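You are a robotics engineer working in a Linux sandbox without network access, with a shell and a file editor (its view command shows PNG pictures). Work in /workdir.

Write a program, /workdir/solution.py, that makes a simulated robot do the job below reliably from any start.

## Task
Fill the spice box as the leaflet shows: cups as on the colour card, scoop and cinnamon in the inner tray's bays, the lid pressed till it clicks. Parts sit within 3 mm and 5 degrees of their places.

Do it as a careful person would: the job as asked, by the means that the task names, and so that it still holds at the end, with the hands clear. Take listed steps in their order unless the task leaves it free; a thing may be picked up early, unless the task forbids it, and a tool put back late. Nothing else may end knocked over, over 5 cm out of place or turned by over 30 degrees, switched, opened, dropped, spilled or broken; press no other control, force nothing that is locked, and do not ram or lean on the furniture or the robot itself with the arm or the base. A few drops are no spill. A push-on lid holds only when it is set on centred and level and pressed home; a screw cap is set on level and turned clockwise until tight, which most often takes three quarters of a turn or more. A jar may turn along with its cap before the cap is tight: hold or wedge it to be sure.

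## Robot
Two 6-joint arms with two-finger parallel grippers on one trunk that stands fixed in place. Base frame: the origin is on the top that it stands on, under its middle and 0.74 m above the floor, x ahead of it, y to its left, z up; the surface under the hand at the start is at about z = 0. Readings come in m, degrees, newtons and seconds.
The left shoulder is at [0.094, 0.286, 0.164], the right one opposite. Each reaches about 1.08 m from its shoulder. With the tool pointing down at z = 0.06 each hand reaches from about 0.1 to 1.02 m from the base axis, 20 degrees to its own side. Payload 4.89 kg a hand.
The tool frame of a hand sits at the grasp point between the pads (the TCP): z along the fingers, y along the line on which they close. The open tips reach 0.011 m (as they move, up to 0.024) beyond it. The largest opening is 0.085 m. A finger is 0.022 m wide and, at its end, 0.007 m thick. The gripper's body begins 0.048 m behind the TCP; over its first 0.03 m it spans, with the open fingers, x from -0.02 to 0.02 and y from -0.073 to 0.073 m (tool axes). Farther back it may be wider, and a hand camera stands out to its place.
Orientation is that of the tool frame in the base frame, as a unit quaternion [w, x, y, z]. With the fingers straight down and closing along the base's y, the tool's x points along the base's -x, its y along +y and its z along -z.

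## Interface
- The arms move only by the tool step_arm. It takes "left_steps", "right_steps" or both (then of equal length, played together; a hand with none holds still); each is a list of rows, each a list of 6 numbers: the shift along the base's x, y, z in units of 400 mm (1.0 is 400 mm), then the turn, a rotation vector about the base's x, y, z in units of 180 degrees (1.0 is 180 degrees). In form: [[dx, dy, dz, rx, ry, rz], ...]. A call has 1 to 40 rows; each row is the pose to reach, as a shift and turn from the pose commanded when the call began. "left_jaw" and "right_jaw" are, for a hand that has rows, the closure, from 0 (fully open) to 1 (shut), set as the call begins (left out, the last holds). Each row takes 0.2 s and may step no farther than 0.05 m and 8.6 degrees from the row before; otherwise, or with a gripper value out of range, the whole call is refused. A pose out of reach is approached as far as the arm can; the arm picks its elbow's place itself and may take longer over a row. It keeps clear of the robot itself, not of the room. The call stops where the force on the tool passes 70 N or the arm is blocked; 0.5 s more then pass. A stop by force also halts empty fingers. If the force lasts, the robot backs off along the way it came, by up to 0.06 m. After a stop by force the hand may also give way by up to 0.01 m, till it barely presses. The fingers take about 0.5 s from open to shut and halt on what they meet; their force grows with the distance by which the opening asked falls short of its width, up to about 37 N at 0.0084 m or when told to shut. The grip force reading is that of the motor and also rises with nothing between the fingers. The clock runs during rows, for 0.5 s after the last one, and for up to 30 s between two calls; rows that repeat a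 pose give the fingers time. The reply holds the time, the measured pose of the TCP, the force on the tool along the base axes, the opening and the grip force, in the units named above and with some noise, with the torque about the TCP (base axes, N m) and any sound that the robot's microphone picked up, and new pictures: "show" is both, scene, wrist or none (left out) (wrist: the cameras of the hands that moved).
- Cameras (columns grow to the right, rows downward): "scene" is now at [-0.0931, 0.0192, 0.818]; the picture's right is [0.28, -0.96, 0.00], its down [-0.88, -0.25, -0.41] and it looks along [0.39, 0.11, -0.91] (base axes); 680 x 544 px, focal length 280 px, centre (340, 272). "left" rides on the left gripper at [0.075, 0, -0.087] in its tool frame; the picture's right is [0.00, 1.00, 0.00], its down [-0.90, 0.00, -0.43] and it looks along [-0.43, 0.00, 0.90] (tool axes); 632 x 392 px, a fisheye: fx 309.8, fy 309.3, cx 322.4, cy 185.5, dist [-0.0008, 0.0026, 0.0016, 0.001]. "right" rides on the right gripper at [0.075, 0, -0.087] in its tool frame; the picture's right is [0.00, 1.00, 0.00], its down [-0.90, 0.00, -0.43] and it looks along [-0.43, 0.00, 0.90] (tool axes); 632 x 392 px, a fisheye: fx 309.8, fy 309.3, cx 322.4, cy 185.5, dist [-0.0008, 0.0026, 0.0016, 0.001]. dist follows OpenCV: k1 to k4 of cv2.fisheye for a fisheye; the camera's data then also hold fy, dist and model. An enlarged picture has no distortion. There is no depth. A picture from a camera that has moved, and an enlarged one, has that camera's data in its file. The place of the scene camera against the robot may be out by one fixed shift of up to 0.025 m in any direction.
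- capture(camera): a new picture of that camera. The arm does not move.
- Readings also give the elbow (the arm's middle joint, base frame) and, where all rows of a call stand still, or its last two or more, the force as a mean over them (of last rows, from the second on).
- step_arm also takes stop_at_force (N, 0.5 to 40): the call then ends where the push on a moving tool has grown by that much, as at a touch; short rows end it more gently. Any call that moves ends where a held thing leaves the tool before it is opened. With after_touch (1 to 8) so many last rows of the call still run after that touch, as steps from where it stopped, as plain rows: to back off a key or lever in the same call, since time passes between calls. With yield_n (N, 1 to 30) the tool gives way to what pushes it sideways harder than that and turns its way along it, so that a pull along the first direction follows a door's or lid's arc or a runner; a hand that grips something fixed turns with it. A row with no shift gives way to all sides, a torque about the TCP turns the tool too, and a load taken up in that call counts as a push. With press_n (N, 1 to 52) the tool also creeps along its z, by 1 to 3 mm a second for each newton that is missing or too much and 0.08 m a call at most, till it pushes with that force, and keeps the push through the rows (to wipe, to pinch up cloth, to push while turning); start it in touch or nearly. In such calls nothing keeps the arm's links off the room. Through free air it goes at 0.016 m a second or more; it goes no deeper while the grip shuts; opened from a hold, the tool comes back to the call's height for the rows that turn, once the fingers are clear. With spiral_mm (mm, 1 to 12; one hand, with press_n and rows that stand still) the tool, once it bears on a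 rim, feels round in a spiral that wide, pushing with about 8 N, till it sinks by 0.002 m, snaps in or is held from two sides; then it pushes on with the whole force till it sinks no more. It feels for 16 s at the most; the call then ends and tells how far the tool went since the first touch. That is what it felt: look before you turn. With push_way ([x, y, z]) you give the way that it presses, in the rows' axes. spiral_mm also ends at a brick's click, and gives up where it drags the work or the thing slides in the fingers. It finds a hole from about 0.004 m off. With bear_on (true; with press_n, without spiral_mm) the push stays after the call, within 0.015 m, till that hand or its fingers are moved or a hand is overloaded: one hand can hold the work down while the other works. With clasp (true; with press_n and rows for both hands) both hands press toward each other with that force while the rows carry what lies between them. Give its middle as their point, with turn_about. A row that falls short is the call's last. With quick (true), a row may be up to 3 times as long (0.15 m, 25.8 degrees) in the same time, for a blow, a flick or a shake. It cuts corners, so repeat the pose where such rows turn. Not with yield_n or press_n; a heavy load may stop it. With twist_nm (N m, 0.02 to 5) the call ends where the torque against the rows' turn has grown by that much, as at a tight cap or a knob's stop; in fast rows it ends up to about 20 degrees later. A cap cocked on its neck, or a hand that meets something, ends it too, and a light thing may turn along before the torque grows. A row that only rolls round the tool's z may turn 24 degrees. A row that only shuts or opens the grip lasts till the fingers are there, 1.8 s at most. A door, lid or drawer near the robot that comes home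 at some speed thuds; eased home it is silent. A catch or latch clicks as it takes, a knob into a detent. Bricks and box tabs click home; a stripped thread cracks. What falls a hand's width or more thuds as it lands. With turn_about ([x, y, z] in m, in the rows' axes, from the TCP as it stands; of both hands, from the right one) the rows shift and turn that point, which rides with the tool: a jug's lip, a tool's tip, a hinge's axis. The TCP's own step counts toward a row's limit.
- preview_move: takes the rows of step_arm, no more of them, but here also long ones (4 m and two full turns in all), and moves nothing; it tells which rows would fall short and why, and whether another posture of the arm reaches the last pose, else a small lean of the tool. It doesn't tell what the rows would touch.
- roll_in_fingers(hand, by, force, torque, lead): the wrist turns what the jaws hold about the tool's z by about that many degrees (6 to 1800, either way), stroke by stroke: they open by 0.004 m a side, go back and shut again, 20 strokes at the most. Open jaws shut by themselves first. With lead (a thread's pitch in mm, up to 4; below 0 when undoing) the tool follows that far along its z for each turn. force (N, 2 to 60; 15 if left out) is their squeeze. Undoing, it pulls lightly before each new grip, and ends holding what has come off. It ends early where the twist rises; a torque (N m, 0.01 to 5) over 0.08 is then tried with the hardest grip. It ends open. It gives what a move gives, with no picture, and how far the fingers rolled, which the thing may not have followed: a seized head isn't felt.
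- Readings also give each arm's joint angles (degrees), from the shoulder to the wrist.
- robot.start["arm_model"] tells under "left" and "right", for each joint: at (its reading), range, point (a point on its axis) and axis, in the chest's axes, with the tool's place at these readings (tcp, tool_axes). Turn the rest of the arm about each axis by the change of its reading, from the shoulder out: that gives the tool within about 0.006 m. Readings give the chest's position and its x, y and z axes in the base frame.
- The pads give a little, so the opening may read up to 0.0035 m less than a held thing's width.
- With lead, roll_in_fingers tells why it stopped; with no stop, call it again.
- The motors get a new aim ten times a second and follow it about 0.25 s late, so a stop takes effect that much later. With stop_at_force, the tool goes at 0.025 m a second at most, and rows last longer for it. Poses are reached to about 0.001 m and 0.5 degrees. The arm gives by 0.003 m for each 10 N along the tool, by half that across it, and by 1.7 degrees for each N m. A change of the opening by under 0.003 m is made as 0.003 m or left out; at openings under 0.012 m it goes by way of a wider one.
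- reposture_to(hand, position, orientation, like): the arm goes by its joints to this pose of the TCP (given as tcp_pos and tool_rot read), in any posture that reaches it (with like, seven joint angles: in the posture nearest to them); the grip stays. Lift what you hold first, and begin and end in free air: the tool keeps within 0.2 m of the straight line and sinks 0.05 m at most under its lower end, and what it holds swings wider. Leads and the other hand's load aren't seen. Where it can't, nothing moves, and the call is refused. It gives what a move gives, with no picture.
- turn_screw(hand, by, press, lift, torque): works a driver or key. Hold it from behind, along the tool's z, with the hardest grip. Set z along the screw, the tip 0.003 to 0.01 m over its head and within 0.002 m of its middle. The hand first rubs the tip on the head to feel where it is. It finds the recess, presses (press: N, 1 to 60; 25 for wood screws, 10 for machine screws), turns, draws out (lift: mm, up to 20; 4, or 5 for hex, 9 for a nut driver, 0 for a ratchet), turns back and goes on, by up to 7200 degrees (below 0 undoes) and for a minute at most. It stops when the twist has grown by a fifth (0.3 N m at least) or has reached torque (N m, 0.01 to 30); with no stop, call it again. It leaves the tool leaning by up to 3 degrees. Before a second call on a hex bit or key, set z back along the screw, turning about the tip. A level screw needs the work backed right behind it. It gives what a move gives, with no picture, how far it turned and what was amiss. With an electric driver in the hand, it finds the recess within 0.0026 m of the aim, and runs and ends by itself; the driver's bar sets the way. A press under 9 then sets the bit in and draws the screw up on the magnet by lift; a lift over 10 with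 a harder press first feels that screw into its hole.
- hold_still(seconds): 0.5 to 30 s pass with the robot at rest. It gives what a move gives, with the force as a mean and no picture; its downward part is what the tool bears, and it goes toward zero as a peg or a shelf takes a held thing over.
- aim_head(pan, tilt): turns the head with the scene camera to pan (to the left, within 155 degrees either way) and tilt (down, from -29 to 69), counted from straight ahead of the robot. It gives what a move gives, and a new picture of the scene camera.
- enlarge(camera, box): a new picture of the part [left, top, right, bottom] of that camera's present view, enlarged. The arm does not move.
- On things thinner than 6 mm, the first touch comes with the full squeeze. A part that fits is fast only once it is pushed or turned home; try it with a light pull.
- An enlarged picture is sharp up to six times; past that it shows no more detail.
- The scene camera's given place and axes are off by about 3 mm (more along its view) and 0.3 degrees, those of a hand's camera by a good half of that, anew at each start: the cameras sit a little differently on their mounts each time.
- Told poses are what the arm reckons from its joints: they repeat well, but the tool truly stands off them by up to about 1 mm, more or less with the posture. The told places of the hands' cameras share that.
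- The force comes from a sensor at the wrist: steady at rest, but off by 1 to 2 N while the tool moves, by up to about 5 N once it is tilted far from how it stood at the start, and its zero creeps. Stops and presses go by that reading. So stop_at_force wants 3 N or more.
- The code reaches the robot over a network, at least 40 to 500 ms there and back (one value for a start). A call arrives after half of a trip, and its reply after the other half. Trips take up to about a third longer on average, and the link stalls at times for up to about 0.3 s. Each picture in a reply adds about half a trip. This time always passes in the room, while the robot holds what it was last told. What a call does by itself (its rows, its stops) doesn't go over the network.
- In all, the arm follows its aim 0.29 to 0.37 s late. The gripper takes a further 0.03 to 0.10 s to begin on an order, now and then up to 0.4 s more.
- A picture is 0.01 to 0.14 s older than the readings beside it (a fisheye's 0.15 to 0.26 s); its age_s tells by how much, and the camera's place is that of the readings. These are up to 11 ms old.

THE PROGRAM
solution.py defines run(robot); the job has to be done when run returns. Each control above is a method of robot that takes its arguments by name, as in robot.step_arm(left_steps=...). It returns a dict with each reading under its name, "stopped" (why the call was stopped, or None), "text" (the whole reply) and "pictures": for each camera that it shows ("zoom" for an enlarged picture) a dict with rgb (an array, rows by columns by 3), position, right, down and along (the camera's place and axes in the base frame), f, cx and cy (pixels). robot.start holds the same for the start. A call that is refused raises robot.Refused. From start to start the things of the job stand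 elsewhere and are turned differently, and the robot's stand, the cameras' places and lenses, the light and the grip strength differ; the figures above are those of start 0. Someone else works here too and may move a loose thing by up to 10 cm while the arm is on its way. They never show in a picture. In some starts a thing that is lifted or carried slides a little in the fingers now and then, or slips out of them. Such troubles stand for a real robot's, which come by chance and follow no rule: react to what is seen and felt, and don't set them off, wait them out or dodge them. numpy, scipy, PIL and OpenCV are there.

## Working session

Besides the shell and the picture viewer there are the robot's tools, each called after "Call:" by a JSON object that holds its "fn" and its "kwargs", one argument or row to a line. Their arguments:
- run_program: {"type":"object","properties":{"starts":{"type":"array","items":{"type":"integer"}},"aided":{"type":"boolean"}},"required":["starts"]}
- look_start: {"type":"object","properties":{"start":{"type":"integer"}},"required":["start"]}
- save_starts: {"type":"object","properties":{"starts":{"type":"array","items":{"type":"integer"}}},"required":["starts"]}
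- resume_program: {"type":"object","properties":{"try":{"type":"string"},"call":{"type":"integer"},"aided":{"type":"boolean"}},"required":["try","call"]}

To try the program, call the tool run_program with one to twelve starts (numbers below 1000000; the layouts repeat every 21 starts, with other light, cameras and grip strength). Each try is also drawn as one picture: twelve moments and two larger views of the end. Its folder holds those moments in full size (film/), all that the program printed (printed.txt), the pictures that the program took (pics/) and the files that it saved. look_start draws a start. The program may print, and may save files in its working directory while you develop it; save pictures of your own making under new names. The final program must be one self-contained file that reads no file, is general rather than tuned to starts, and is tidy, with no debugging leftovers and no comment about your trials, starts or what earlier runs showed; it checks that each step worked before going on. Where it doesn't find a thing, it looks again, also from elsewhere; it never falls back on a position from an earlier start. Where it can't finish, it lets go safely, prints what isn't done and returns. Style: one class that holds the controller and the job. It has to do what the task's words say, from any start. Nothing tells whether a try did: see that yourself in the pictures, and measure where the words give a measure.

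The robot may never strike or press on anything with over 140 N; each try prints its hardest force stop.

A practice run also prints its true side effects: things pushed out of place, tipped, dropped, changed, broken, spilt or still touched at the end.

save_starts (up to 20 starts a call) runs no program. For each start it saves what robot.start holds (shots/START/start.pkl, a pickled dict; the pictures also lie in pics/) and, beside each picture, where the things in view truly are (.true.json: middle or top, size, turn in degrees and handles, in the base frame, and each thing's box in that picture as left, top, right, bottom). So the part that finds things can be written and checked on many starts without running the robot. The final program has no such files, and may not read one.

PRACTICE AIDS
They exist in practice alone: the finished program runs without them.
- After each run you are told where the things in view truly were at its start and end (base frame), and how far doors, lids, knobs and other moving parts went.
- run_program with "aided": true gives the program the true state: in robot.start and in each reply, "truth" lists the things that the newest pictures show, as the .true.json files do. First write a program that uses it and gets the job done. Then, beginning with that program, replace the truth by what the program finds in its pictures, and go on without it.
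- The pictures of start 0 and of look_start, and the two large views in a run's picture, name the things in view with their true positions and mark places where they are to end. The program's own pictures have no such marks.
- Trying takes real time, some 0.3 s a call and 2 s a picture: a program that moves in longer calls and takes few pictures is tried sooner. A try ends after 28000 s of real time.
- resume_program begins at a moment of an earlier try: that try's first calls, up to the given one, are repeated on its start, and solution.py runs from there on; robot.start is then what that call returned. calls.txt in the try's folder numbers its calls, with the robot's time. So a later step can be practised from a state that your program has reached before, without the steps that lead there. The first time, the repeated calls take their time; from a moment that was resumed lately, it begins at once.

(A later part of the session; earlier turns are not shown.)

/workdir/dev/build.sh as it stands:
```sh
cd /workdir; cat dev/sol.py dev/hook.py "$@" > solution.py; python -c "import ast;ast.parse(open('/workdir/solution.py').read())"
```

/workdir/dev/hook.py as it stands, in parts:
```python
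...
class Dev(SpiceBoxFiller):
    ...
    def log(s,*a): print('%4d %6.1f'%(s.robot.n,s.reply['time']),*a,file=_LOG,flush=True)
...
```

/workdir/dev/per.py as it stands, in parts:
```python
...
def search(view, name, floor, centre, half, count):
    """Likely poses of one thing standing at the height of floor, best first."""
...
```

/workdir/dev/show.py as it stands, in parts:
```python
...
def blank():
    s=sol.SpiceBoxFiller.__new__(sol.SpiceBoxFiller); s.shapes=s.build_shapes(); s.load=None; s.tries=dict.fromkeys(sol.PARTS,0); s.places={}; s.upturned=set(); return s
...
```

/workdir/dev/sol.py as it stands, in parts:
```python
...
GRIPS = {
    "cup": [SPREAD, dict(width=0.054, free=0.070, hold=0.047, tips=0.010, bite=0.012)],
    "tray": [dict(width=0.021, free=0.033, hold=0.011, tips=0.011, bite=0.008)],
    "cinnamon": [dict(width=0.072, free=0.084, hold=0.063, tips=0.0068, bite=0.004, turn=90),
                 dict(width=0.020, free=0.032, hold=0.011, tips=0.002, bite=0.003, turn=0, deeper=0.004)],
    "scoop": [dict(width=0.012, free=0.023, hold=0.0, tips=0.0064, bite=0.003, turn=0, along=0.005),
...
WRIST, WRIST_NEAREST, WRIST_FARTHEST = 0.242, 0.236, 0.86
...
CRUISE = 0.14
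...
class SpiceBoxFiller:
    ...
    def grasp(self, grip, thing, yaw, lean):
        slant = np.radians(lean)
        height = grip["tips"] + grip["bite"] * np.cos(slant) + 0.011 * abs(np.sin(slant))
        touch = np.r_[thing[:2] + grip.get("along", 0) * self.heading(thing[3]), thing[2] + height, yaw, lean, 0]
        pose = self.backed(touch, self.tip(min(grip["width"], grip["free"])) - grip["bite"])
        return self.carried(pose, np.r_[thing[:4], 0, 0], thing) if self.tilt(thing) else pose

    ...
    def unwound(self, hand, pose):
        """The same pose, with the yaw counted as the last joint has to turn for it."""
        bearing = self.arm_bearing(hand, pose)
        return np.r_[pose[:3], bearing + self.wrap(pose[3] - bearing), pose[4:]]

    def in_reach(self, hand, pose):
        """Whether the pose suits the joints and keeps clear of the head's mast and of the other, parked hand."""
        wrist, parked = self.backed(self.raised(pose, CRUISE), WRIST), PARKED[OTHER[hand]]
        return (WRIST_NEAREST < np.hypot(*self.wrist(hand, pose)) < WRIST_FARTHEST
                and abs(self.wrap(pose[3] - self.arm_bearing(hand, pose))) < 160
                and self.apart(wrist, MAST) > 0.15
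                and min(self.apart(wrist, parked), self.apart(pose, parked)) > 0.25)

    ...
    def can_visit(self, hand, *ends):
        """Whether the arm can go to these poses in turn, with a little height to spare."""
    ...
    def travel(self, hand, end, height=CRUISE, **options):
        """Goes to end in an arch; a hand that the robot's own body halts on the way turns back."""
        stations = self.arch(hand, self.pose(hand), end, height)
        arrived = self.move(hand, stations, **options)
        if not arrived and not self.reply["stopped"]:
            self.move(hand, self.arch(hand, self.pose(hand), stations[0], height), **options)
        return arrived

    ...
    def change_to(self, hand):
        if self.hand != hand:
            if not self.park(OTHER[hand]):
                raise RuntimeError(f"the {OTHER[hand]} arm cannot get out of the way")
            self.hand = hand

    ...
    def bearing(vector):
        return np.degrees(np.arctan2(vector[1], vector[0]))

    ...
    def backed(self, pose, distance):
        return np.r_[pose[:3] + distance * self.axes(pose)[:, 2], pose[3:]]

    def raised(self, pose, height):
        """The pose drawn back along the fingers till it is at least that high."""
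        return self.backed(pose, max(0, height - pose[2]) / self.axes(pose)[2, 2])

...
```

```bash
cd /workdir; for s in 1011 1012 1008; do echo == $s; sed -n '/calib right/,$p' runs/029_start$s/log.txt | grep -v "fit #\|rel seen\|inspect\|LOCATE \|fallen" | sed 's/hand would fall short: row [0-9, ]*(row [0-9]*://; s/(1 is at the shoulder)//' | cut -c13-150; done
```

```text
== 1011
calib right [3.5 1.7 1.6] [-0.05  0.12 -0.02] err(1.0 -1.0 0.0)
  preview right  the arm would meet the robot's body; short by 0.067 m and 0.0 degrees; no clear post
  preview right  the arm would meet the robot's body; short by 0.049 m and 0.0 degrees; no clear post
PICK scoop right w 0.074 [0.0968 -0.2591 0.0204 94 20]
  JUMP spice scoop [0.095, -0.267, 0.007] 4.0 -> [0.1, -0.266, 0.007] 5.0 tilt 0
  picked True w 0.0739 dz 1.2
  to [0.2570 -0.2374 0.0204 139 20] spot
  let go [0.2586 -0.2357 0.0217 139 20] F [0.3, -0.6, -0.2] w 0.0739
  LOCATED scoop [0.2613 -0.2398 0.0000 51 0] roll 0  true ([0.261, -0.238, 0.007], 50.0, 0)
ROLL [0.2682 -0.2453 0.0208 -39 50] [0.2575 -0.2368 0.0208 -39 -25]
PICK scoop right w 0.074 [0.2682 -0.2453 0.0208 -39 50]
  picked True w 0.0735 dz 0.2
  STOP stopped in row 3 (right hand): the force on the tool changed by as much as  [0.2577, -0.2361, 0.0275] [-0.8, -0.7, 0.9] 0.0735
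  let go [0.2577 -0.2361 0.0275 -39 -25] F [-0.8, -0.7, 0.9] w 0.0735
  LOCATED scoop [0.2671 -0.2440 0.0032 53 1] roll 0 UPTURNED true ([0.265, -0.242, 0.01], 52.0, 72)
ROLL [0.2741 -0.2493 0.0208 -37 50] [0.2633 -0.2411 0.0208 -37 -25]
PICK scoop right w 0.074 [0.2741 -0.2493 0.0208 -37 50]
  JUMP spice scoop [0.265, -0.242, 0.01] 52.0 -> [0.26, -0.242, 0.01] 48.0 tilt 72
  picked True w 0.0699 dz 0.1
  STOP stopped in row 3 (right hand): the force on the tool changed by as much as  [0.2632, -0.2408, 0.0322] [0.0, -1.7, -0.6] 0.0699
  let go [0.2632 -0.2408 0.0322 -37 -25] F [0.0, -1.7, -0.6] w 0.0699
  LOCATED scoop [0.2665 -0.2439 -0.0005 53 -6] roll -0 UPTURNED true ([0.265, -0.244, 0.007], 54.0, 179)
  preview right  the arm would meet the robot's body; short by 0.004 m and 0.0 degrees; no clear p
  preview right  the arm would meet the robot's body; short by 0.017 m and 0.0 degrees; no clear post
PICK scoop right w 0.012 [0.2686 -0.2411 0.0316 53 -1]
  picked True w 0.012 dz -0.3
  to [0.3190 -0.1932 0.0316 98 5] spot
  STOP stopped in row 5 (right hand): the force on the tool changed by as much as  [0.319, -0.1923, 0.0348] [0.5, -0.5, 1.0] 0.012
  let go [0.3190 -0.1923 0.0348 98 5] F [0.5, -0.5, 1.0] w 0.012
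  LOCATED scoop [0.3206 -0.1977 -0.0005 100 -6] roll 0 UPTURNED true ([0.321, -0.198, 0.007], 100.0, 179)
  preview right  the arm would meet the robot's body; short by 0.039 m and 0.0 degrees; no cle
PICK scoop right w 0.012 [0.3203 -0.1961 0.0306 -80 6]
  picked True w 0.012 dz 0.4
  to [0.3559 -0.3971 0.0307 -35 0] spot
  STOP stopped in row 5 (right hand): the force on the tool changed by as much as  [0.356, -0.3971, 0.0342] [1.0, -0.5, 0.5] 0.012
  let go [0.3560 -0.3971 0.0342 -36 -0] F [1.0, -0.5, 0.5] w 0.012
  LOCATED scoop [0.3608 -0.4002 -0.0011 140 -5] roll -0 UPTURNED true ([0.362, -0.4, 0.007], 141.0, 179)
  preview right  the arm would meet the robot's body; short by 0.042 m and 0.0 degrees; no clear p
PICK scoop right w 0.012 [0.3588 -0.3985 0.0299 -40 5]
  picked True w 0.012 dz -0.1
  to [0.4150 -0.4205 0.0307 5 0] spot
  STOP stopped in row 5 (right hand): the force on the tool changed by as much as  [0.4148, -0.42, 0.0325] [0.1, 0.7, 0.0] 0.012
  let go [0.4148 -0.4200 0.0325 5 0] F [0.1, 0.7, 0.0] w 0.012
  LOCATED scoop [0.4156 -0.4206 -0.0008 184 -6] roll 0 UPTURNED true ([0.417, -0.42, 0.007], -175.0, 179)
ROLL [0.4150 -0.4118 0.0208 94 50] [0.4160 -0.4254 0.0208 94 -25]
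PICK scoop right w 0.074 [0.4150 -0.4118 0.0208 94 50]
  picked True w 0.0709 dz 0.5
  STOP stopped in row 3 (right hand): the force on the tool changed by as much as  [0.4156, -0.4253, 0.0313] [1.0, -0.2, -0.3] 0.0695
  let go [0.4156 -0.4253 0.0313 94 -25] F [1.0, -0.2, -0.3] w 0.0695
  LOCATED scoop [0.4163 -0.4303 0.0000 184 0] roll 0  true ([0.416, -0.429, 0.007], -175.0, 0)
== 1012
calib right [-0.6 -1.5 -1. ] [ 0.05 -0.02  0.02] err(-0.3 0.1 0.0)
  preview right  the arm would meet the robot's body; short by 0.011 m and 0.0 degrees; no clear post
PICK scoop right w 0.012 [0.2486 -0.2985 0.0327 99 15]
  picked True w 0.012 dz 0.4
  to [0.3515 -0.2938 0.0327 144 15] spot
  let go [0.3523 -0.2936 0.0328 143 15] F [1.2, -0.6, 1.7] w 0.012
  LOCATED scoop [0.3594 -0.2987 0.0000 144 0] roll 0  true ([0.36, -0.299, 0.007], 143.0, 0)
  preview right  the arm would meet the robot's body; short by 0.007 m and 0.0 degrees; anothe
PICK scoop right w 0.012 [0.3554 -0.2957 0.0307 -36 0]
  picked True w 0.012 dz 0.0
  to [0.4151 -0.3007 0.0307 9 0] spot
  STOP stopped in row 5 (right hand): the force on the tool changed by as much as  [0.415, -0.3005, 0.0308] [-0.7, -0.4, 0.1] 0.012
  let go [0.4150 -0.3005 0.0308 9 -0] F [-0.7, -0.4, 0.1] w 0.012
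  LOCATED scoop [0.4161 -0.3001 0.0000 188 0] roll 0  true ([0.416, -0.301, 0.007], -171.0, 0)
== 1008
calib right [ 0.1  0.8 -1.7] [-0.03  0.   -0.01] err(-0.0 1.0 0.0)
ROLL [0.4799 -0.2464 0.0208 -111 -25] [0.4749 -0.2591 0.0208 -111 50]
PICK scoop right w 0.074 [0.4799 -0.2464 0.0208 -111 -25]
  picked True w 0.074 dz 0.9
  STOP stopped in row 5 (right hand): the force on the tool changed by as much as  [0.4751, -0.2591, 0.0218] [2.2, -1.8, -0.1] 0.074
  let go [0.4751 -0.2591 0.0218 -111 50] F [2.2, -1.8, -0.1] w 0.074
  LOCATED scoop [0.4794 -0.2460 0.0036 162 6] roll -0 UPTURNED true ([0.479, -0.248, 0.01], 160.0, 72)
ROLL [0.4809 -0.2414 0.0208 -108 -25] [0.4766 -0.2543 0.0208 -108 50]
PICK scoop right w 0.074 [0.4809 -0.2414 0.0208 -108 -25]
  picked True w 0.0715 dz 0.8
  STOP stopped in row 3 (right hand): the force on the tool changed by as much as  [0.4773, -0.2538, 0.0288] [2.5, -1.8, -0.3] 0.0715
  let go [0.4773 -0.2538 0.0288 -108 50] F [2.5, -1.8, -0.3] w 0.0715
  LOCATED scoop [0.4796 -0.2432 -0.0005 153 -7] roll -0 UPTURNED true ([0.481, -0.245, 0.007], 153.0, 179)
PICK scoop right w 0.012 [0.4788 -0.2427 0.0306 -27 7]
  picked True w 0.012 dz -0.5
  to [0.4152 -0.2615 0.0307 18 0] spot
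  STOP stopped in row 4 (right hand): the force on the tool changed by as much as  [0.4215, -0.2612, 0.0346] [0.1, -0.1, 0.8] 0.012
  let go [0.4215 -0.2612 0.0346 17 0] F [0.1, -0.1, 0.8] w 0.012
  LOCATED scoop [0.4216 -0.2604 -0.0014 197 -6] roll 0 UPTURNED true ([0.423, -0.261, 0.007], -163.0, 179)
ROLL [0.4202 -0.2558 0.0208 -73 -25] [0.4242 -0.2689 0.0208 -73 50]
PICK scoop right w 0.074 [0.4202 -0.2558 0.0208 -73 -25]
  picked True w 0.0715 dz -0.0
  STOP stopped in row 4 (right hand): the force on the tool changed by as much as  [0.4238, -0.269, 0.0244] [2.9, -0.3, -1.7] 0.0715
  let go [0.4238 -0.2690 0.0244 -73 50] F [2.9, -0.3, -1.7] w 0.0715
  STOP stopped in row 10 (right hand): the arm was blocked (forearm on something o [0.462, -0.3972, 0.1391] [3.2, -0.3, -1.9] 0.0853
  LOCATED scoop [0.4230 -0.2640 0.0024 196 0] roll -0 UPTURNED true ([0.423, -0.263, 0.01], -164.0, 72)
ROLL [0.4206 -0.2555 0.0208 106 50] [0.4243 -0.2687 0.0208 106 -25]
PICK scoop right w 0.074 [0.4206 -0.2555 0.0208 106 50]
  picked True w 0.074 dz 0.3
  STOP stopped in row 5 (right hand): the force on the tool changed by as much as  [0.4244, -0.2687, 0.0226] [1.9, 0.2, -0.6] 0.074
  let go [0.4244 -0.2687 0.0226 106 -25] F [1.9, 0.2, -0.6] w 0.074
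  LOCATED scoop [0.4226 -0.2607 0.0000 192 0] roll 0  true ([0.422, -0.261, 0.007], -167.0, 0)
```

```bash
cd /workdir; grep -h "blocked" runs/029_start1008/calls.txt | cut -c1-300 | head -3; cat > /tmp/p.py <<'E'
import sys,glob,re; sys.path.insert(0,'/workdir/dev')
import show,numpy as np,sol
S=show.blank(); R=[]
for p in glob.glob('/workdir/runs/02[24678]_*/log.txt'):
    for l in open(p):
        m=re.search(r'(PICK \w+ \w+ w [\d.]+|  to) \[([^\]]+)\]',l)
        if m:
            q=np.r_[[float(x) for x in m.group(2).split()],0]; w=S.backed(S.raised(q,.14),sol.WRIST); R.append((w[1],w[0],p[14:-8],m.group(0)))
for r in sorted(R)[:7]: print('%.3f %.3f'%r[:2],*r[2:])
for r in sorted(R,key=lambda r:-r[1])[:5]: print('%.3f %.3f'%r[:2],*r[2:])
E
python /tmp/p.py
cat > dev/drill3.py <<'E'

_Dev=Dev
class Dev(_Dev):
    def run(s):
        n='scoop'; s.places={'box':np.array([2.,2,0,0,0,0])}; s.change_to('right'); s.travel('right',np.array([.35,-.25,.2,30,0,0])); g=GRIPS[n][1]
        for x in (.2,.3,.4):
            for y in (-.35,-.22,-.1):
                o=''
                for yaw in range(-180,180,20):
                    p=np.array([x,y,0,yaw-90,0,0]); E=[s.unwound('right',s.grasp(g,p,yaw,l)) for l in (-25,50)]; W=[s.backed(s.raised(e,CRUISE),WRIST) for e in E]
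                    o+='r' if not all(s.in_reach('right',e) for e in E) else 'w' if not all(w[0]<.55 and w[1]>-.5 for w in W) else '1' if not s.can_visit('right',E[0]) else '2' if not s.can_visit('right',*E) else '#'
                print(x,y,o,'facing %.0f'%s.bearing(np.array([x,y])-s.base['right']))
    def score(s): return ''
E
sh dev/build.sh dev/drill3.py
```

```text
-0.551 0.286 028_start1017 PICK scoop right w 0.012 [0.2769 -0.4600 0.0327 -84 15]
-0.550 0.287 022_start9 PICK scoop right w 0.012 [0.2770 -0.4593 0.0327 -84 15]
-0.512 0.356 024_start58 PICK cinnamon right w 0.072 [0.2004 -0.5011 0.0252 -4 25]
-0.512 0.356 026_start58 PICK cinnamon right w 0.072 [0.2004 -0.5011 0.0252 -4 25]
-0.512 0.356 027_start58 PICK cinnamon right w 0.072 [0.2005 -0.5009 0.0252 -4 25]
-0.506 0.316 022_start40 PICK cinnamon right w 0.072 [0.2642 -0.4714 0.0236 -34 10]
-0.492 0.379 022_start23 PICK scoop right w 0.012 [0.2495 -0.3626 0.0329 -45 30]
-0.256 0.557 024_start59 PICK cinnamon left w 0.072 [0.5418 -0.3163 0.0236 76 10]
-0.253 0.554 022_start38 PICK cinnamon left w 0.072 [0.5401 -0.3137 0.0236 77 10]
-0.318 0.541 026_start59 PICK cinnamon right w 0.072 [0.5414 -0.3181 0.0220 77 0]
-0.316 0.540 026_start38 PICK cinnamon right w 0.072 [0.5400 -0.3155 0.0220 77 0]
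0.360 0.525 027_start44   to [0.4028 0.3600 0.0328 0 20]
```

Call:
{"fn": "run_program", "kwargs": {
  "starts": [1008],
  "aided": true
}}

```text
start 1008: the program ran to its end; ended at 45 s after 74 calls; force stops 0; side effects: none; picture: runs/030_start1008/film.png
truly, at the start (base frame, m): spice box middle [0.273, 0.119, 0.037], turned -95.0 degrees; salt cup middle [0.455, 0.379, 0.019], turned 13.0 degrees; turmeric cup middle [0.44, 0.511, 0.019], turned 155.0 degrees; chilli cup middle [0.466, 0.179, 0.019], turned -10.0 degrees; cardamom cup middle [0.294, 0.419, 0.019], turned -36.0 degrees; mustard seed cup middle [0.466, 0.278, 0.019], turned 59.0 degrees; coriander cup middle [0.251, 0.31, 0.019], turned -68.0 degrees; cumin cup middle [0.111, 0.28, 0.019], turned 176.0 degrees; inner tray middle [0.175, -0.142, 0.014], turned 11.0 degrees; spice scoop middle [0.479, -0.249, 0.007], turned 157.0 degrees; cinnamon bundle middle [0.424, -0.153, 0.009], turned -165.0 degrees; spice box lid middle [0.473, 0.01, 0.02], turned -90.0 degrees; spice box leaflet middle [0.662, 0.347, 0.133], turned -89.0 degrees; colour card middle [0.682, -0.035, 0.124], turned -90.0 degrees
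truly, at the end (base frame, m): spice box middle [0.273, 0.119, 0.037], turned -95.0 degrees; salt cup middle [0.455, 0.379, 0.019], turned 13.0 degrees; turmeric cup middle [0.44, 0.511, 0.019], turned 155.0 degrees; chilli cup middle [0.466, 0.179, 0.019], turned -10.0 degrees; cardamom cup middle [0.294, 0.419, 0.019], turned -36.0 degrees; mustard seed cup middle [0.466, 0.278, 0.019], turned 59.0 degrees; coriander cup middle [0.251, 0.31, 0.019], turned -68.0 degrees; cumin cup middle [0.111, 0.28, 0.019], turned 176.0 degrees; inner tray middle [0.175, -0.142, 0.014], turned 11.0 degrees; spice scoop middle [0.479, -0.249, 0.007], turned 157.0 degrees; cinnamon bundle middle [0.424, -0.153, 0.009], turned -165.0 degrees; spice box lid middle [0.473, 0.01, 0.02], turned -90.0 degrees; colour card middle [0.682, -0.035, 0.124], turned -90.0 degrees
0.2 -0.35 rrrrrrrrrrrrrrrrrr facing 27
0.2 -0.22 rrrrrrw#1rrrrrrrrr facing 55
0.2 -0.1 rrrrrr#####1111#rr facing 66
0.3 -0.35 rrrrwwwrrrrrrrw2rr facing 16
0.3 -0.22 rrrrrwwwwwrrr1###2 facing 40
0.3 -0.1 rrrr2##wwwww#####r facing 53
0.4 -0.35 rrrwwwwwwwwwwww#2r facing 12
0.4 -0.22 rrrwwwwwwwwww####w facing 30
0.4 -0.1 wrr2##wwwwwww####w facing 43
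END  {}
```

```bash
cd /workdir; cat dev/sol.py
```

```text
"""Fills the spice box as its leaflet and colour card show, and presses the lid shut.

A pose is [x, y, z, yaw, pitch, roll] in metres and degrees, in the base frame.  A thing's pose is
that of the middle of its foot, with x along its length.  A hand's pose is that of its TCP; its
angles are zero with the fingers straight down and the camera toward the robot, and its pitch is
called lean.
"""
import cv2
import numpy as np
from scipy import ndimage
from scipy.spatial.transform import Rotation

# The job, in the leaflet's order.  Each cup's bearing in the ring is that on the colour card.
CUPS = {"salt": None, "cardamom": -60, "chilli": -120, "turmeric": 180, "cumin": 120, "coriander": 60, "mustard": 0}
PARTS = [*CUPS, "tray", "cinnamon", "scoop", "lid"]
THINGS = ["box", *PARTS]
RING_RADIUS, BAY_OFFSET = 0.059, 0.0422
BOX_RADIUS, BOX_HEIGHT = 0.092, 0.074
SEAT = {"box": 0.0, "cup": 0.004, "tray": 0.042, "cinnamon": 0.045, "scoop": 0.045, "lid": 0.063}
TOLERANCE = {"cup": 0.0018, "tray": 0.0014, "cinnamon": 0.0015, "scoop": 0.0015, "lid": 0.0018}
TURN_TOLERANCE = 2.3
MOST_TRIES = 12
HOLDERS = {"cup": "box", "cinnamon": "tray", "scoop": "tray"}
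SYMMETRY = {"tray": 180, "cinnamon": 180, "scoop": 360}
LONG = ("cinnamon", "scoop")
COVERS = ("tray", "lid")

# The room that things take up, as upright cylinders: (place along the thing, radius, height).
BULK = {
    "box": [(0, 0.093, BOX_HEIGHT)],
    "cup": [(0, 0.028, 0.038)],
    "tray": [(0, 0.087, 0.008), (0, 0.0105, 0.027)],
    "cinnamon": [(x, 0.014, 0.019) for x in (-0.026, 0, 0.026)],
    "scoop": [(x, 0.014, 0.014) for x in (-0.0235, 0, 0.0235)],
    "lid": [(0, 0.097, 0.016), (0, 0.014, 0.040)],
}

# Grips: the opening on the thing, the opening to come and go with, the opening asked for to hold,
# the fingertips' height over the thing's foot, the pads' bite, and for long things the hand's turn
# and place on them.  A thing goes into the box by its first grip; the second serves to bring it out
# of a tight spot.  Cups stand too close in the box for anything but fingers spread inside them.
# These reach almost to the spice, so they let go a little higher, lest they drag it as they shut.
# The cinnamon narrows toward its top, so fingers at its sides feel deeper, for what it lies on.
SPREAD = dict(width=0.030, free=0.008, hold=0.030, tips=0.0247, bite=0, spare=0.0018)
GRIPS = {
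    "cup": [SPREAD, dict(width=0.054, free=0.070, hold=0.047, tips=0.010, bite=0.012)],
    "tray": [dict(width=0.021, free=0.033, hold=0.011, tips=0.011, bite=0.008)],
    "cinnamon": [dict(width=0.072, free=0.084, hold=0.063, tips=0.0068, bite=0.004, turn=90),
                 dict(width=0.020, free=0.032, hold=0.011, tips=0.002, bite=0.003, turn=0, deeper=0.004)],
    "scoop": [dict(width=0.012, free=0.023, hold=0.0, tips=0.0064, bite=0.003, turn=0, along=0.005),
              dict(width=0.074, free=0.085, hold=0.065, tips=0.003, bite=0.003, turn=90)],
    "lid": [dict(width=0.028, free=0.042, hold=0.018, tips=0.021, bite=0.010)],
}
# To roll the scoop over: for each turn of the hand on it, the lean to take it and the lean to leave it.
ROLLS = {90: (-25, 50), -90: (50, -25)}

# Colours against that of the table: log red/green, log green/blue, log green.
TINT = np.array([[1, 0, 0], [-1, 1, 1], [0, -1, 0]], np.float32)
TINT_SCATTER = np.float32([0.06, 0.10, 0.40])
COLOURS = {
    "salt": (-0.28, -0.22, 0.77), "cardamom": (-0.41, 0.34, 0.12), "chilli": (0.75, -0.10, -0.60),
    "turmeric": (0.06, 1.05, 0.36), "cumin": (0.0, 0.10, -0.29), "coriander": (-0.13, 0.12, 0.30),
    "mustard": (-0.20, -0.22, -0.68), "cinnamon": (0.20, 0.13, -0.12), "scoop": (-0.08, 0.10, 0.65),
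    "table": (0, 0, 0),
}
CELL = 0.002

# The robot.  A finger's back is FINGER_THICKNESS from its pad at FINGER_RISE over its tip.
HANDS = ("left", "right")
OTHER = {"left": "right", "right": "left"}
DOWN = np.diag([-1.0, 1.0, -1.0])
UP = np.array([0, 0, 1.0, 0, 0, 0])
EYE, SIGHT = np.array([0.075, 0, -0.087]), np.array([-0.326, 0, 0.946])
OPEN = 0.085
FINGER_RISE = np.array([0, 0.006, 0.008, 0.016, 0.026, 0.033, 0.040, 0.055, 0.070])
FINGER_THICKNESS = np.array([0.007, 0.007, 0.012, 0.013, 0.014, 0.017, 0.024, 0.035, 0.045])
WRIST, WRIST_NEAREST, WRIST_FARTHEST = 0.242, 0.236, 0.86
MAST = np.array([-0.13, 0])
CRUISE = 0.14
PARKED = {"left": np.array([-0.03, 0.91, 0.30, 70, 0, 0]), "right": np.array([0.40, -0.40, 0.30, 0, 0, 0])}
LOOKOUTS = [(0.20, -0.45), (0.42, -0.36), (0.40, -0.08), (0.15, -0.19),
            (0.13, 0.17), (0.40, 0.15), (0.22, 0.38), (0.42, 0.45), (0.20, 0.60)]


class SpiceBoxFiller:
    def __init__(self, robot):
        self.robot = robot
        self.reply = robot.start
        self.base = {hand: np.array(robot.start["arm_model"][hand]["point"][0][:2]) for hand in HANDS}
        self.shapes = self.build_shapes()
        self.mount = {}
        self.places = {}
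        self.hand = None
        self.load = None
        self.clicked = False
        self.upturned = set()
        self.latest = None
        self.tries = dict.fromkeys(PARTS, 0)
        self.placings = dict.fromkeys(PARTS, 0)
        self.balks = []

    # ------------------------------------------------------------------ the job

    def run(self):
        try:
            self.survey()
            for hand in ("right", "left"):
                self.calibrate(hand)
            while not self.clicked:
                name = next((part for part in PARTS if not self.in_place(part)), None)
                self.tries[name or "lid"] += 1
                if self.tries[name or "lid"] > MOST_TRIES:
                    raise RuntimeError(f"the {name or 'lid'} will not go to its place")
                if name is None:
                    self.press_lid()
                elif name in self.upturned and (way := self.choose(self.rolls(name, self.places[name]))):
                    self.roll_over(name, *way)
                else:
                    self.transfer(name)
            print("The spice box is filled and its lid has clicked shut.")
        except (RuntimeError, self.robot.Refused) as trouble:
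            undone = [part for part in PARTS if part == "lid" or not self.in_place(part)]
            print(f"Stopped: {trouble}. Not done: {', '.join(undone)}.")
        self.withdraw()

    def withdraw(self):
        if self.load:
            self.set_aside()
        if self.hand:
            self.park(self.hand)

    def goal(self, name):
        """A part's place; a bay's lies halfway between where the box and where the tray would have it."""
        box = self.places["box"]
        goal = np.array([*box[:2], SEAT[self.kind(name)], 90, 0, 0])
        if CUPS.get(name) is not None:
            goal[:2] += RING_RADIUS * self.heading(CUPS[name])
        elif name in LONG and self.in_box("tray"):
            tray = self.places["tray"]
            goal[3] = -90 + self.wrap(tray[3] - 90, 180) / 2
            side = 90 if name == "cinnamon" else -90
            goal[:2] = (box[:2] + tray[:2]) / 2 + BAY_OFFSET * self.heading(goal[3] + side)
        return goal

    def over_box(self, pose):
        return "box" in self.places and self.apart(pose, self.places["box"]) < BOX_RADIUS

    def in_box(self, name):
        return name in self.places and self.over_box(self.places[name])

    def grounded(self, name, pose):
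        """The pose upright, at the height at which the thing would stand there."""
        return np.r_[pose[:2], SEAT[self.kind(name)] if self.over_box(pose) else 0, pose[3], 0, 0]

    def askew(self, name):
        """Whether the thing is tilted, is upturned or lies on something that is not its seat."""
        off = self.places[name] - self.grounded(name, self.places[name])
        return abs(off[2]) > 0.004 or self.tilt(off) > 4 or name in self.upturned

    def covered(self, name):
        covers = {"cup": COVERS, "lid": ()}.get(self.kind(name), ("lid",))
        return self.in_box(name) and any(self.in_box(cover) for cover in covers)

    def in_place(self, name):
        """Whether the part sits in its place; one that has just been put there is judged more strictly."""
        if not self.in_box(name) or self.askew(name):
            return False
        pose, goal = self.places[name], self.goal(name)
        turned = abs(self.wrap(pose[3] - goal[3], SYMMETRY[name])) if name in SYMMETRY else 0
        slack = 1 if name == self.latest and self.placings[name] < 4 else 1.45
        close = self.apart(pose, goal) <= slack * TOLERANCE[self.kind(name)] and turned <= slack * TURN_TOLERANCE
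        return close or self.covered(name)

    def transfer(self, name):
        """Moves a part to its place, or else to a spot from which it can be taken there."""
        self.latest = name
        way = None if self.askew(name) else self.choose(self.ways(name, self.places[name], self.goal(name)))
        spot, (hand, grip, take, leave) = (None, way) if way else self.stopover(name)
        done = self.pick(name, grip, take) and self.place(leave, spot)
        self.placings[name] += done and spot is None
        if not done:
            self.balks.append(self.attempt(name, hand, take))
        if name in self.upturned or not (done or (name in CUPS and self.in_box(name))):
            self.locate(name)
        if not (name in COVERS and self.askew(name)):
            self.inspect()

    def roll_over(self, name, hand, grip, take, leave):
        """Rolls a long thing onto its next side, always the same way round."""
        if self.pick(name, grip, take):
            if self.travel(hand, leave + 0.015 * UP, 0.04):
                self.lower(leave)
            self.let_go()
        else:
            self.balks.append(self.attempt(name, hand, take))
        self.locate(name)

    def pick(self, name, grip, take):
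        hand, planned = self.hand, self.places[name].copy()
        top = planned[2] + BULK[self.kind(name)][-1][2]
        landmark = HOLDERS.get(self.kind(name), name) if self.in_box(name) else name
        hover = self.raised(take, max(top + 0.012, 0.048) + self.tip(grip["free"]))
        if not (self.travel(hand, hover, opening=grip["free"]) and self.follow(self.picture(), landmark)):
            return False
        deeper = grip.get("deeper", 0)
        if self.lower(self.carried(take, planned, self.places[name]) - deeper * UP) > deeper + 0.002:
            return False
        self.set_opening(grip["hold"])
        self.load = dict(name=name, grip=grip, hand=self.pose(hand), thing=self.places[name].copy())
        if abs(self.opening() - grip["width"]) > 0.005:
            self.let_go()
            return False
        self.check_load(self.picture())
        return True

    def place(self, leave, spot):
        """Carries the load to its place, or to a spot on the table, and lets it go there."""
        name = self.load["name"]
        holder = HOLDERS.get(self.kind(name)) if spot is None else None
        for _ in range(3):
            if not self.carry(self.carried(self.load["hand"], self.load["thing"], self.target(name, leave, spot))):
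                break
            view = self.picture()
            if not self.check_load(view) or (holder and not self.follow(view, holder)):
                break
            if self.set_down(self.target(name, leave, spot)):
                return True
        self.set_aside()
        return False

    def target(self, name, leave, spot):
        """Where the load is to stand, turned so that the hand's yaw comes nearest to the planned one."""
        target = self.goal(name) if spot is None else spot.copy()
        yaw = self.load["thing"][3] + leave[3] - self.load["hand"][3]
        target[3] = yaw + self.wrap(target[3] - yaw, SYMMETRY[name]) if name in SYMMETRY else yaw
        return target

    def carry(self, leave):
        """Takes the load over the hand's pose leave, just high enough to clear the box."""
        hand, start = self.hand, self.pose(self.hand)
        overhang = self.load["hand"][2] - self.load["thing"][2] + 0.1 * np.radians(self.tilt(self.load["thing"]))
        height = BOX_HEIGHT + 0.016 + overhang
        lifted = start + np.clip(height - start[2], 0, 0.012) * UP
        above = np.r_[leave[:2], height, leave[3:]]
        return self.move(hand, [lifted], 0.006) and self.travel(hand, above, height, pace=0.028)

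    def check_load(self, view):
        """Tells whether the load is in the fingers, and notes how it sits there if enough of it shows.

        Spread fingers centre a cup, which counts as much as the picture does.
        """
        hand, load = self.pose(self.hand), self.load
        expected = self.carried(load["thing"], load["hand"], hand)
        seen, agreement = self.fit(view, load["name"], expected, 0.45)
        if agreement >= 0.65:
            middle = (seen[:2] + hand[:2]) / 2 if load["grip"] is SPREAD else seen[:2]
            load.update(hand=hand, thing=np.r_[middle, expected[2], seen[3], expected[4:]])
        return agreement >= 0.42 if load["grip"] is SPREAD else not self.dropped()

    def dropped(self):
        """Whether pinching fingers have shut on nothing."""
        return self.load["grip"] is not SPREAD and self.opening() < self.load["grip"]["hold"] + 0.002

    def set_down(self, target):
        """Lets the load go at the target, unless it touches something too early."""
        hand, load = self.hand, self.load
        leeway = 0.007 if target[2] else 0.025
        leave = self.carried(load["hand"], load["thing"], target) + load["grip"].get("spare", 0) * UP
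        self.move(hand, [np.r_[leave[:2], self.pose(hand)[2] - 0.006, leave[3:]]], 0.004)
        if self.lower(leave) > leeway or self.dropped():
            return False
        self.places[load["name"]] = target
        self.let_go()
        return True

    def let_go(self):
        self.set_opening(self.load["grip"]["free"])
        self.load = None
        self.rise(self.hand)

    def set_aside(self):
        """Frees the hand: puts the load, if it is still there, on a free spot near where it came from."""
        hand, load, name = self.hand, self.load, self.load["name"]
        for spot in self.free_spots(name, self.places[name])[:20]:
            leave = self.carried(load["hand"], load["thing"], spot)
            if (not self.dropped() and self.in_reach(hand, leave) and self.can_visit(hand, leave)
                    and self.carry(leave) and self.set_down(spot)):
                return
        if not self.dropped():
            self.lower(self.pose(hand) * [1, 1, 0, 1, 1, 1])
        self.places[name] = self.grounded(name, self.carried(load["thing"], load["hand"], self.pose(hand)))
        self.let_go()

    def press_lid(self):
        """Presses on the knob with the shut fingers, harder each time, till the lid clicks."""
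        hand, lid = self.hand, self.places["lid"]
        knob = np.array([*lid[:2], SEAT["lid"] + BULK["lid"][1][2] + self.tip(0), self.pose(hand)[3], 0, 0])
        self.travel(hand, knob + 0.02 * UP, opening=0)
        early = self.lower(knob - 0.004 * UP) - 0.004
< truncated lines 301-744 >
...pose):
                    self.places[name] = pose
                    return

    def find_fallen(self, views, name):
        """Searches pictures from several sides for a thing that may lie at any height or tilt, and notes its place."""
        tilts = [(0, 0), *(22 * self.heading(np.arange(0, 360, 180 if name in LONG else 45)))]
        for view in views if len(views) > 1 else ():
            fits = [self.settle(views, name, np.r_[guess[:4], tilt], 0.6) for floor in np.arange(0.002, 0.08, 0.014)
                    for guess in self.candidates(view, name, floor)[:3] for tilt in tilts]
            for pose, agreement in sorted(fits, key=lambda result: -result[1]):
                if agreement >= 0.5 and self.colour_fits(view, name, pose):
                    self.places[name] = pose
                    if not self.askew(name):
                        self.places[name] = self.grounded(name, pose)
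                    return

    def measure(self, view, name, guess, needed=0.5, shown=0.3):
        """The pose of a thing that stands near the guess, or None if it is not there.

        The needed share of its outline has to agree, of which at least the share shown counts as visible.
        """
        pose, agreement = self.fit(view, name, guess, shown)
        return np.r_[pose[:2], guess[2], pose[3], guess[4:]] if agreement >= needed else None

    def outline(self, view, name, pose):
        """The thing's edge points as the camera sees them, their normals, and its upward axis."""
        edges, turn = self.shape(name)["edges"], self.axes(pose)
        rays = edges[..., :3] - (view["position"] - pose[:3]) @ turn
        outermost = edges[np.arange(len(edges)), ((rays[..., :2] * edges[..., 3:]).sum(-1) / rays[..., 2]).argmin(1)]
        return outermost[:, :3] @ turn.T + pose[:3], outermost[:, 3:] @ turn[:, :2].T, turn[:, 2]

    def trace(self, view, name, pose, reach):
        """Finds the edge in the picture near each visible point of the outline.

        Gives the points, the planes through camera and edge, the points' distances from them and the edges' strength.
        """
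        points, normals, up = self.outline(view, name, pose)
        steps = np.arange(-reach - 0.002, reach + 0.0021, 0.0002)
        along = np.cross(normals, up)
        probes = points[:, None] + steps[:, None] * normals[:, None]
        profile = np.mean([self.sample(view, probes + aside * along[:, None]) for aside in (-0.001, 0, 0.001)], 0)
        fall = -5 * ndimage.gaussian_filter1d(profile @ self.shape(name)["mix"], 2.5, order=1)
        fall *= ((fall > np.roll(fall, 1, 1)) & (fall >= np.roll(fall, -1, 1)) & (fall > 0)
                 & (np.abs(steps) <= reach) & self.visible(view, probes))
        found = np.arange(len(points)), (fall * np.exp(-(steps / reach) ** 2)).argmax(1)
        planes = np.cross(probes[found] - view["position"], along)
        planes /= np.linalg.norm(planes, axis=1, keepdims=True)
        misses = (planes * (points - view["position"])).sum(1)
        seen = self.visible(view, points)
        return points[seen], planes[seen], misses[seen], fall[found][seen]

    @staticmethod
    def solve(slopes, misses, strength, drift, slack, reach):
        """A robust least squares step; slack tells how far each unknown is likely to drift from its guess."""
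        step = np.zeros(len(slack))
        for _ in range(5):
            weights = np.clip(strength / 0.2, 0, 1) / (1 + ((misses + slopes @ step) / (0.7 * reach)) ** 2) ** 2 * 1e6
            step = -np.linalg.solve((slopes.T * weights) @ slopes + np.diag(slack ** -2.0),
                                    (slopes.T * weights) @ misses + drift / slack ** 2)
        return step

    def fit(self, view, name, guess, shown=0.3):
        """The best pose near the guess and its agreement; long things are also tried farther along."""
        starts = [guess + shift * self.axes(guess)[:, 0] @ np.eye(3, 6) for shift in (0, -0.008, 0.008)]
        return max((self.settle([view], name, start, shown) for start in starts[:3 if name in LONG else 1]),
                   key=lambda result: result[1])

    def settle(self, views, name, guess, shown):
        """Draws the thing's outline onto its edges.  Its height and tilt are free only with several views.

        Gives the pose and the share of the outline that agrees; for long things, of their ends or their sides.
        """
        height, tilt = (0.02, 15) if len(views) > 1 else (views[0]["height_slack"], 0.01 + 0.1 * self.tilt(guess))
        pose, slack = guess.copy(), np.array([0.01, 0.01, height, 10, tilt, 0.01 if name in LONG else tilt])
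        for reach in (0.014, 0.009) * (len(views) > 1) + (0.007, 0.004, 0.002, 0.0015):
            traces = [self.trace(view, name, pose, reach) for view in views]
            points, planes, misses, strength = (np.concatenate(parts) for parts in zip(*traces))
            hinges = np.radians([[0, 0, 1], [*self.heading(pose[3] + 90), 0], self.axes(pose)[:, 0]])
            slopes = np.c_[planes, np.cross(points - pose[:3], planes) @ hinges.T]
            step = self.solve(slopes, misses, strength, pose - guess, slack, reach)
            pose += step
        tolerance = 0.0006 + 0.6 * np.linalg.norm(pose[:3] - views[0]["position"]) / views[0]["f"]
        agrees = (np.abs(misses + slopes @ step) < tolerance) & (strength > 0.04)
        shares = self.heading(self.bearing(planes.T) - pose[3]) ** 2
        whole = len(views) * (self.shape(name)["edges"][:, 0, 3:] ** 2).sum(0)
        agreeing, counted = agrees @ shares, np.maximum(shares.sum(0), shown * whole)
        return pose, (agreeing / counted).min() if name in LONG else agreeing.sum() / counted.sum()

    # ------------------------------------------------------------------ moving

    def pose(self, hand):
        w, *vector = self.reply[hand + "_tool_rot"]
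        turn = Rotation.from_matrix(Rotation.from_quat([*vector, w]).as_matrix() @ DOWN)
        return self.unwound(hand, np.r_[self.reply[hand + "_tcp_pos"], turn.as_euler("ZYX", degrees=True)])

    def opening(self):
        return self.reply[self.hand + "_gripper_width"]

    def wrist(self, hand, pose):
        """Where the wrist stands, seen from above and from the arm's base."""
        return self.backed(pose, WRIST)[:2] - self.base[hand]

    def arm_bearing(self, hand, pose):
        wrist = self.wrist(hand, pose)
        aside = np.degrees(np.arcsin(min(1, 0.134 / np.hypot(*wrist))))
        return self.bearing(wrist) + (aside if hand == "left" else -aside)

    def unwound(self, hand, pose):
        """The same pose, with the yaw counted as the last joint has to turn for it."""
        bearing = self.arm_bearing(hand, pose)
        return np.r_[pose[:3], bearing + self.wrap(pose[3] - bearing), pose[4:]]

    def in_reach(self, hand, pose):
        """Whether the pose suits the joints and keeps clear of the head's mast and of the other, parked hand."""
        wrist, parked = self.backed(self.raised(pose, CRUISE), WRIST), PARKED[OTHER[hand]]
        return (WRIST_NEAREST < np.hypot(*self.wrist(hand, pose)) < WRIST_FARTHEST
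                and abs(self.wrap(pose[3] - self.arm_bearing(hand, pose))) < 160
                and self.apart(wrist, MAST) > 0.15
                and min(self.apart(wrist, parked), self.apart(pose, parked)) > 0.25)

    def arch(self, hand, start, end, height=CRUISE):
        """Stations up from start, across and down to end; a wide swing goes round the front of the base."""
        start, top = (self.unwound(hand, self.raised(pose, height)) for pose in (start, end))
        first, last = (self.bearing(self.wrist(hand, pose)) for pose in (start, top))
        middle = (start + top) / 2
        middle[:2] += 0.3 * self.heading((first + last) / 2) - self.wrist(hand, middle)
        return [start, middle, top, end] if abs(last - first) > 110 else [start, top, end]

    def route(self, hand, stations, pace, turn=8.0):
        """Evenly paced poses through the stations that keep the wrist away from the arm's base."""
        stations, poses = [self.unwound(hand, station) for station in stations], []
        for start, end in zip(stations, stations[1:]):
            line = np.linspace(start, end, 31)
            wrists = np.array([self.wrist(hand, pose) for pose in line])
            radii = np.hypot(*wrists.T)
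            least = np.minimum(0.28, np.min([radii[i] + 0.4 * np.hypot(*(wrists - wrists[i]).T) for i in (0, -1)], 0))
            line[:, :2] += wrists * np.maximum(0, least / radii - 1)[:, None]
            turns = Rotation.from_euler("ZYX", line[:, 3:], degrees=True)
            efforts = np.maximum(np.linalg.norm(np.diff(line[:, :3], axis=0), axis=1) / pace,
                                 np.degrees((turns[1:] * turns[:-1].inv()).magnitude()) / turn)
            effort = np.r_[0, np.cumsum(efforts + 1e-9)]
            marks = np.linspace(0, effort[-1], int(effort[-1] + 1.99))[1:]
            poses += list(np.transpose([np.interp(marks, effort, column) for column in line.T]))
        return poses

    def rows(self, hand, poses):
        now = self.pose(hand)
        turns = [Rotation.from_matrix(self.axes(pose) @ self.axes(now).T).as_rotvec() for pose in poses]
        return [[*(pose[:3] - now[:3]) / 0.4, *turn / np.pi] for pose, turn in zip(poses, turns)]

    def can_visit(self, hand, *ends):
        """Whether the arm can go to these poses in turn, with a little height to spare."""
        stations = [self.pose(hand)]
        for end in ends:
            stations += self.arch(hand, stations[-1], end - 0.006 * UP)
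        rows = self.rows(hand, self.route(hand, stations, 0.12, 35) + stations[-1:])
        try:
            return "every row is in reach" in self.robot.preview_move(**{hand + "_steps": rows})["text"]
        except self.robot.Refused:
            return False

    def step(self, hand, rows, opening=None, **options):
        """Plays the rows; tells whether nothing stopped them."""
        if opening is not None:
            options[hand + "_jaw"] = float(np.clip(1 - opening / OPEN, 0, 1))
        try:
            self.reply = self.robot.step_arm(**{hand + "_steps": rows}, **options)
        except self.robot.Refused:
            return False
        self.clicked |= "snap" in str(self.reply.get("heard"))
        return not self.reply["stopped"]

    def move(self, hand, stations, pace=0.04, **options):
        """Goes through the stations; tells whether the hand got to the last one."""
        poses = self.route(hand, [self.pose(hand), *stations], pace)
        if not poses and "opening" in options:
            poses = stations[-1:]
        for first in range(0, len(poses), 38):
            part = poses[max(first - 1, 0):first + 38]
            if not self.step(hand, self.rows(hand, part + part[-1:]), **options):
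                return False
            miss = self.pose(hand) - part[-1]
            if np.linalg.norm(miss[:3]) > 0.005 or np.abs(self.wrap(miss[3:])).max() > 5:
                return False
        return True

    def travel(self, hand, end, height=CRUISE, **options):
        """Goes to end in an arch; a hand that the robot's own body halts on the way turns back."""
        stations = self.arch(hand, self.pose(hand), end, height)
        arrived = self.move(hand, stations, **options)
        if not arrived and not self.reply["stopped"]:
            self.move(hand, self.arch(hand, self.pose(hand), stations[0], height), **options)
        return arrived

    def park(self, hand):
        """Takes an arm out of the way, if need be by way of the open table; tells whether it got there."""
        for end in (PARKED[hand], np.array([0.4, self.base[hand][1] / 2, 0.3, 0, 0, 0]), PARKED[hand]):
            self.move(hand, self.arch(hand, self.pose(hand), end))
            if np.linalg.norm((self.pose(hand) - PARKED[hand])[:3]) < 0.05:
                return True
        return False

    def rise(self, hand, height=CRUISE):
        """Draws the hand back along its fingers; where the robot's own body halts that, it steps ahead."""
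        self.move(hand, [self.raised(self.pose(hand), height)], 0.02)
        if 0.12 < self.pose(hand)[2] < CRUISE - 0.002:
            self.move(hand, [self.pose(hand) + [0.05, 0, 0.02, 0, 0, 0]], 0.02)

    def lower(self, end):
        """Goes down gently till end or a touch; gives the height that is left."""
        near = end + np.clip(self.pose(self.hand)[2] - end[2], 0, 0.008) * UP
        free = self.move(self.hand, [near], 0.005, stop_at_force=4)
        for _ in range(3):
            drop = end[2] - self.pose(self.hand)[2]
            if free and abs(drop) > 0.0005:
                rows = [list(share * drop / 0.4 * UP) for share in (0.25, 0.5, 0.75, 1, 1)]
                free = self.step(self.hand, rows, stop_at_force=4)
        return self.pose(self.hand)[2] - end[2]

    def set_opening(self, opening):
        self.step(self.hand, [[0] * 6] * 4, opening)

    def change_to(self, hand):
        if self.hand != hand:
            if not self.park(OTHER[hand]):
                raise RuntimeError(f"the {OTHER[hand]} arm cannot get out of the way")
            self.hand = hand

    # ------------------------------------------------------------------ geometry

    @staticmethod
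    def kind(name):
        return "cup" if name in CUPS else name

    @staticmethod
    def tip(opening):
        """How far the fingertips reach beyond the TCP."""
        return np.interp(opening, [0.021, 0.035, 0.047, 0.059, OPEN], [0.0243, 0.0232, 0.0215, 0.0193, 0.011])

    @staticmethod
    def apart(one, other):
        """The distance between two places, seen from above."""
        return np.hypot(one[0] - other[0], one[1] - other[1])

    @staticmethod
    def heading(angle):
        return np.stack([np.cos(np.radians(angle)), np.sin(np.radians(angle))], -1)

    @staticmethod
    def bearing(vector):
        return np.degrees(np.arctan2(vector[1], vector[0]))

    @staticmethod
    def wrap(angle, period=360):
        return (angle + period / 2) % period - period / 2

    @staticmethod
    def tilt(pose):
        return np.hypot(*pose[4:])

    @staticmethod
    def axes(pose):
        return Rotation.from_euler("ZYX", pose[3:], degrees=True).as_matrix()

    def backed(self, pose, distance):
        return np.r_[pose[:3] + distance * self.axes(pose)[:, 2], pose[3:]]

    def raised(self, pose, height):
        """The pose drawn back along the fingers till it is at least that high."""
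        return self.backed(pose, max(0, height - pose[2]) / self.axes(pose)[2, 2])

    def carried(self, pose, start, end):
        """Where the pose gets to if it is fixed to something that goes from start to end."""
        turn = self.axes(end) @ self.axes(start).T
        angles = Rotation.from_matrix(turn @ self.axes(pose)).as_euler("ZYX", degrees=True)
        return np.r_[end[:3] + turn @ (pose[:3] - start[:3]), angles]


def run(robot):
    SpiceBoxFiller(robot).run()
```

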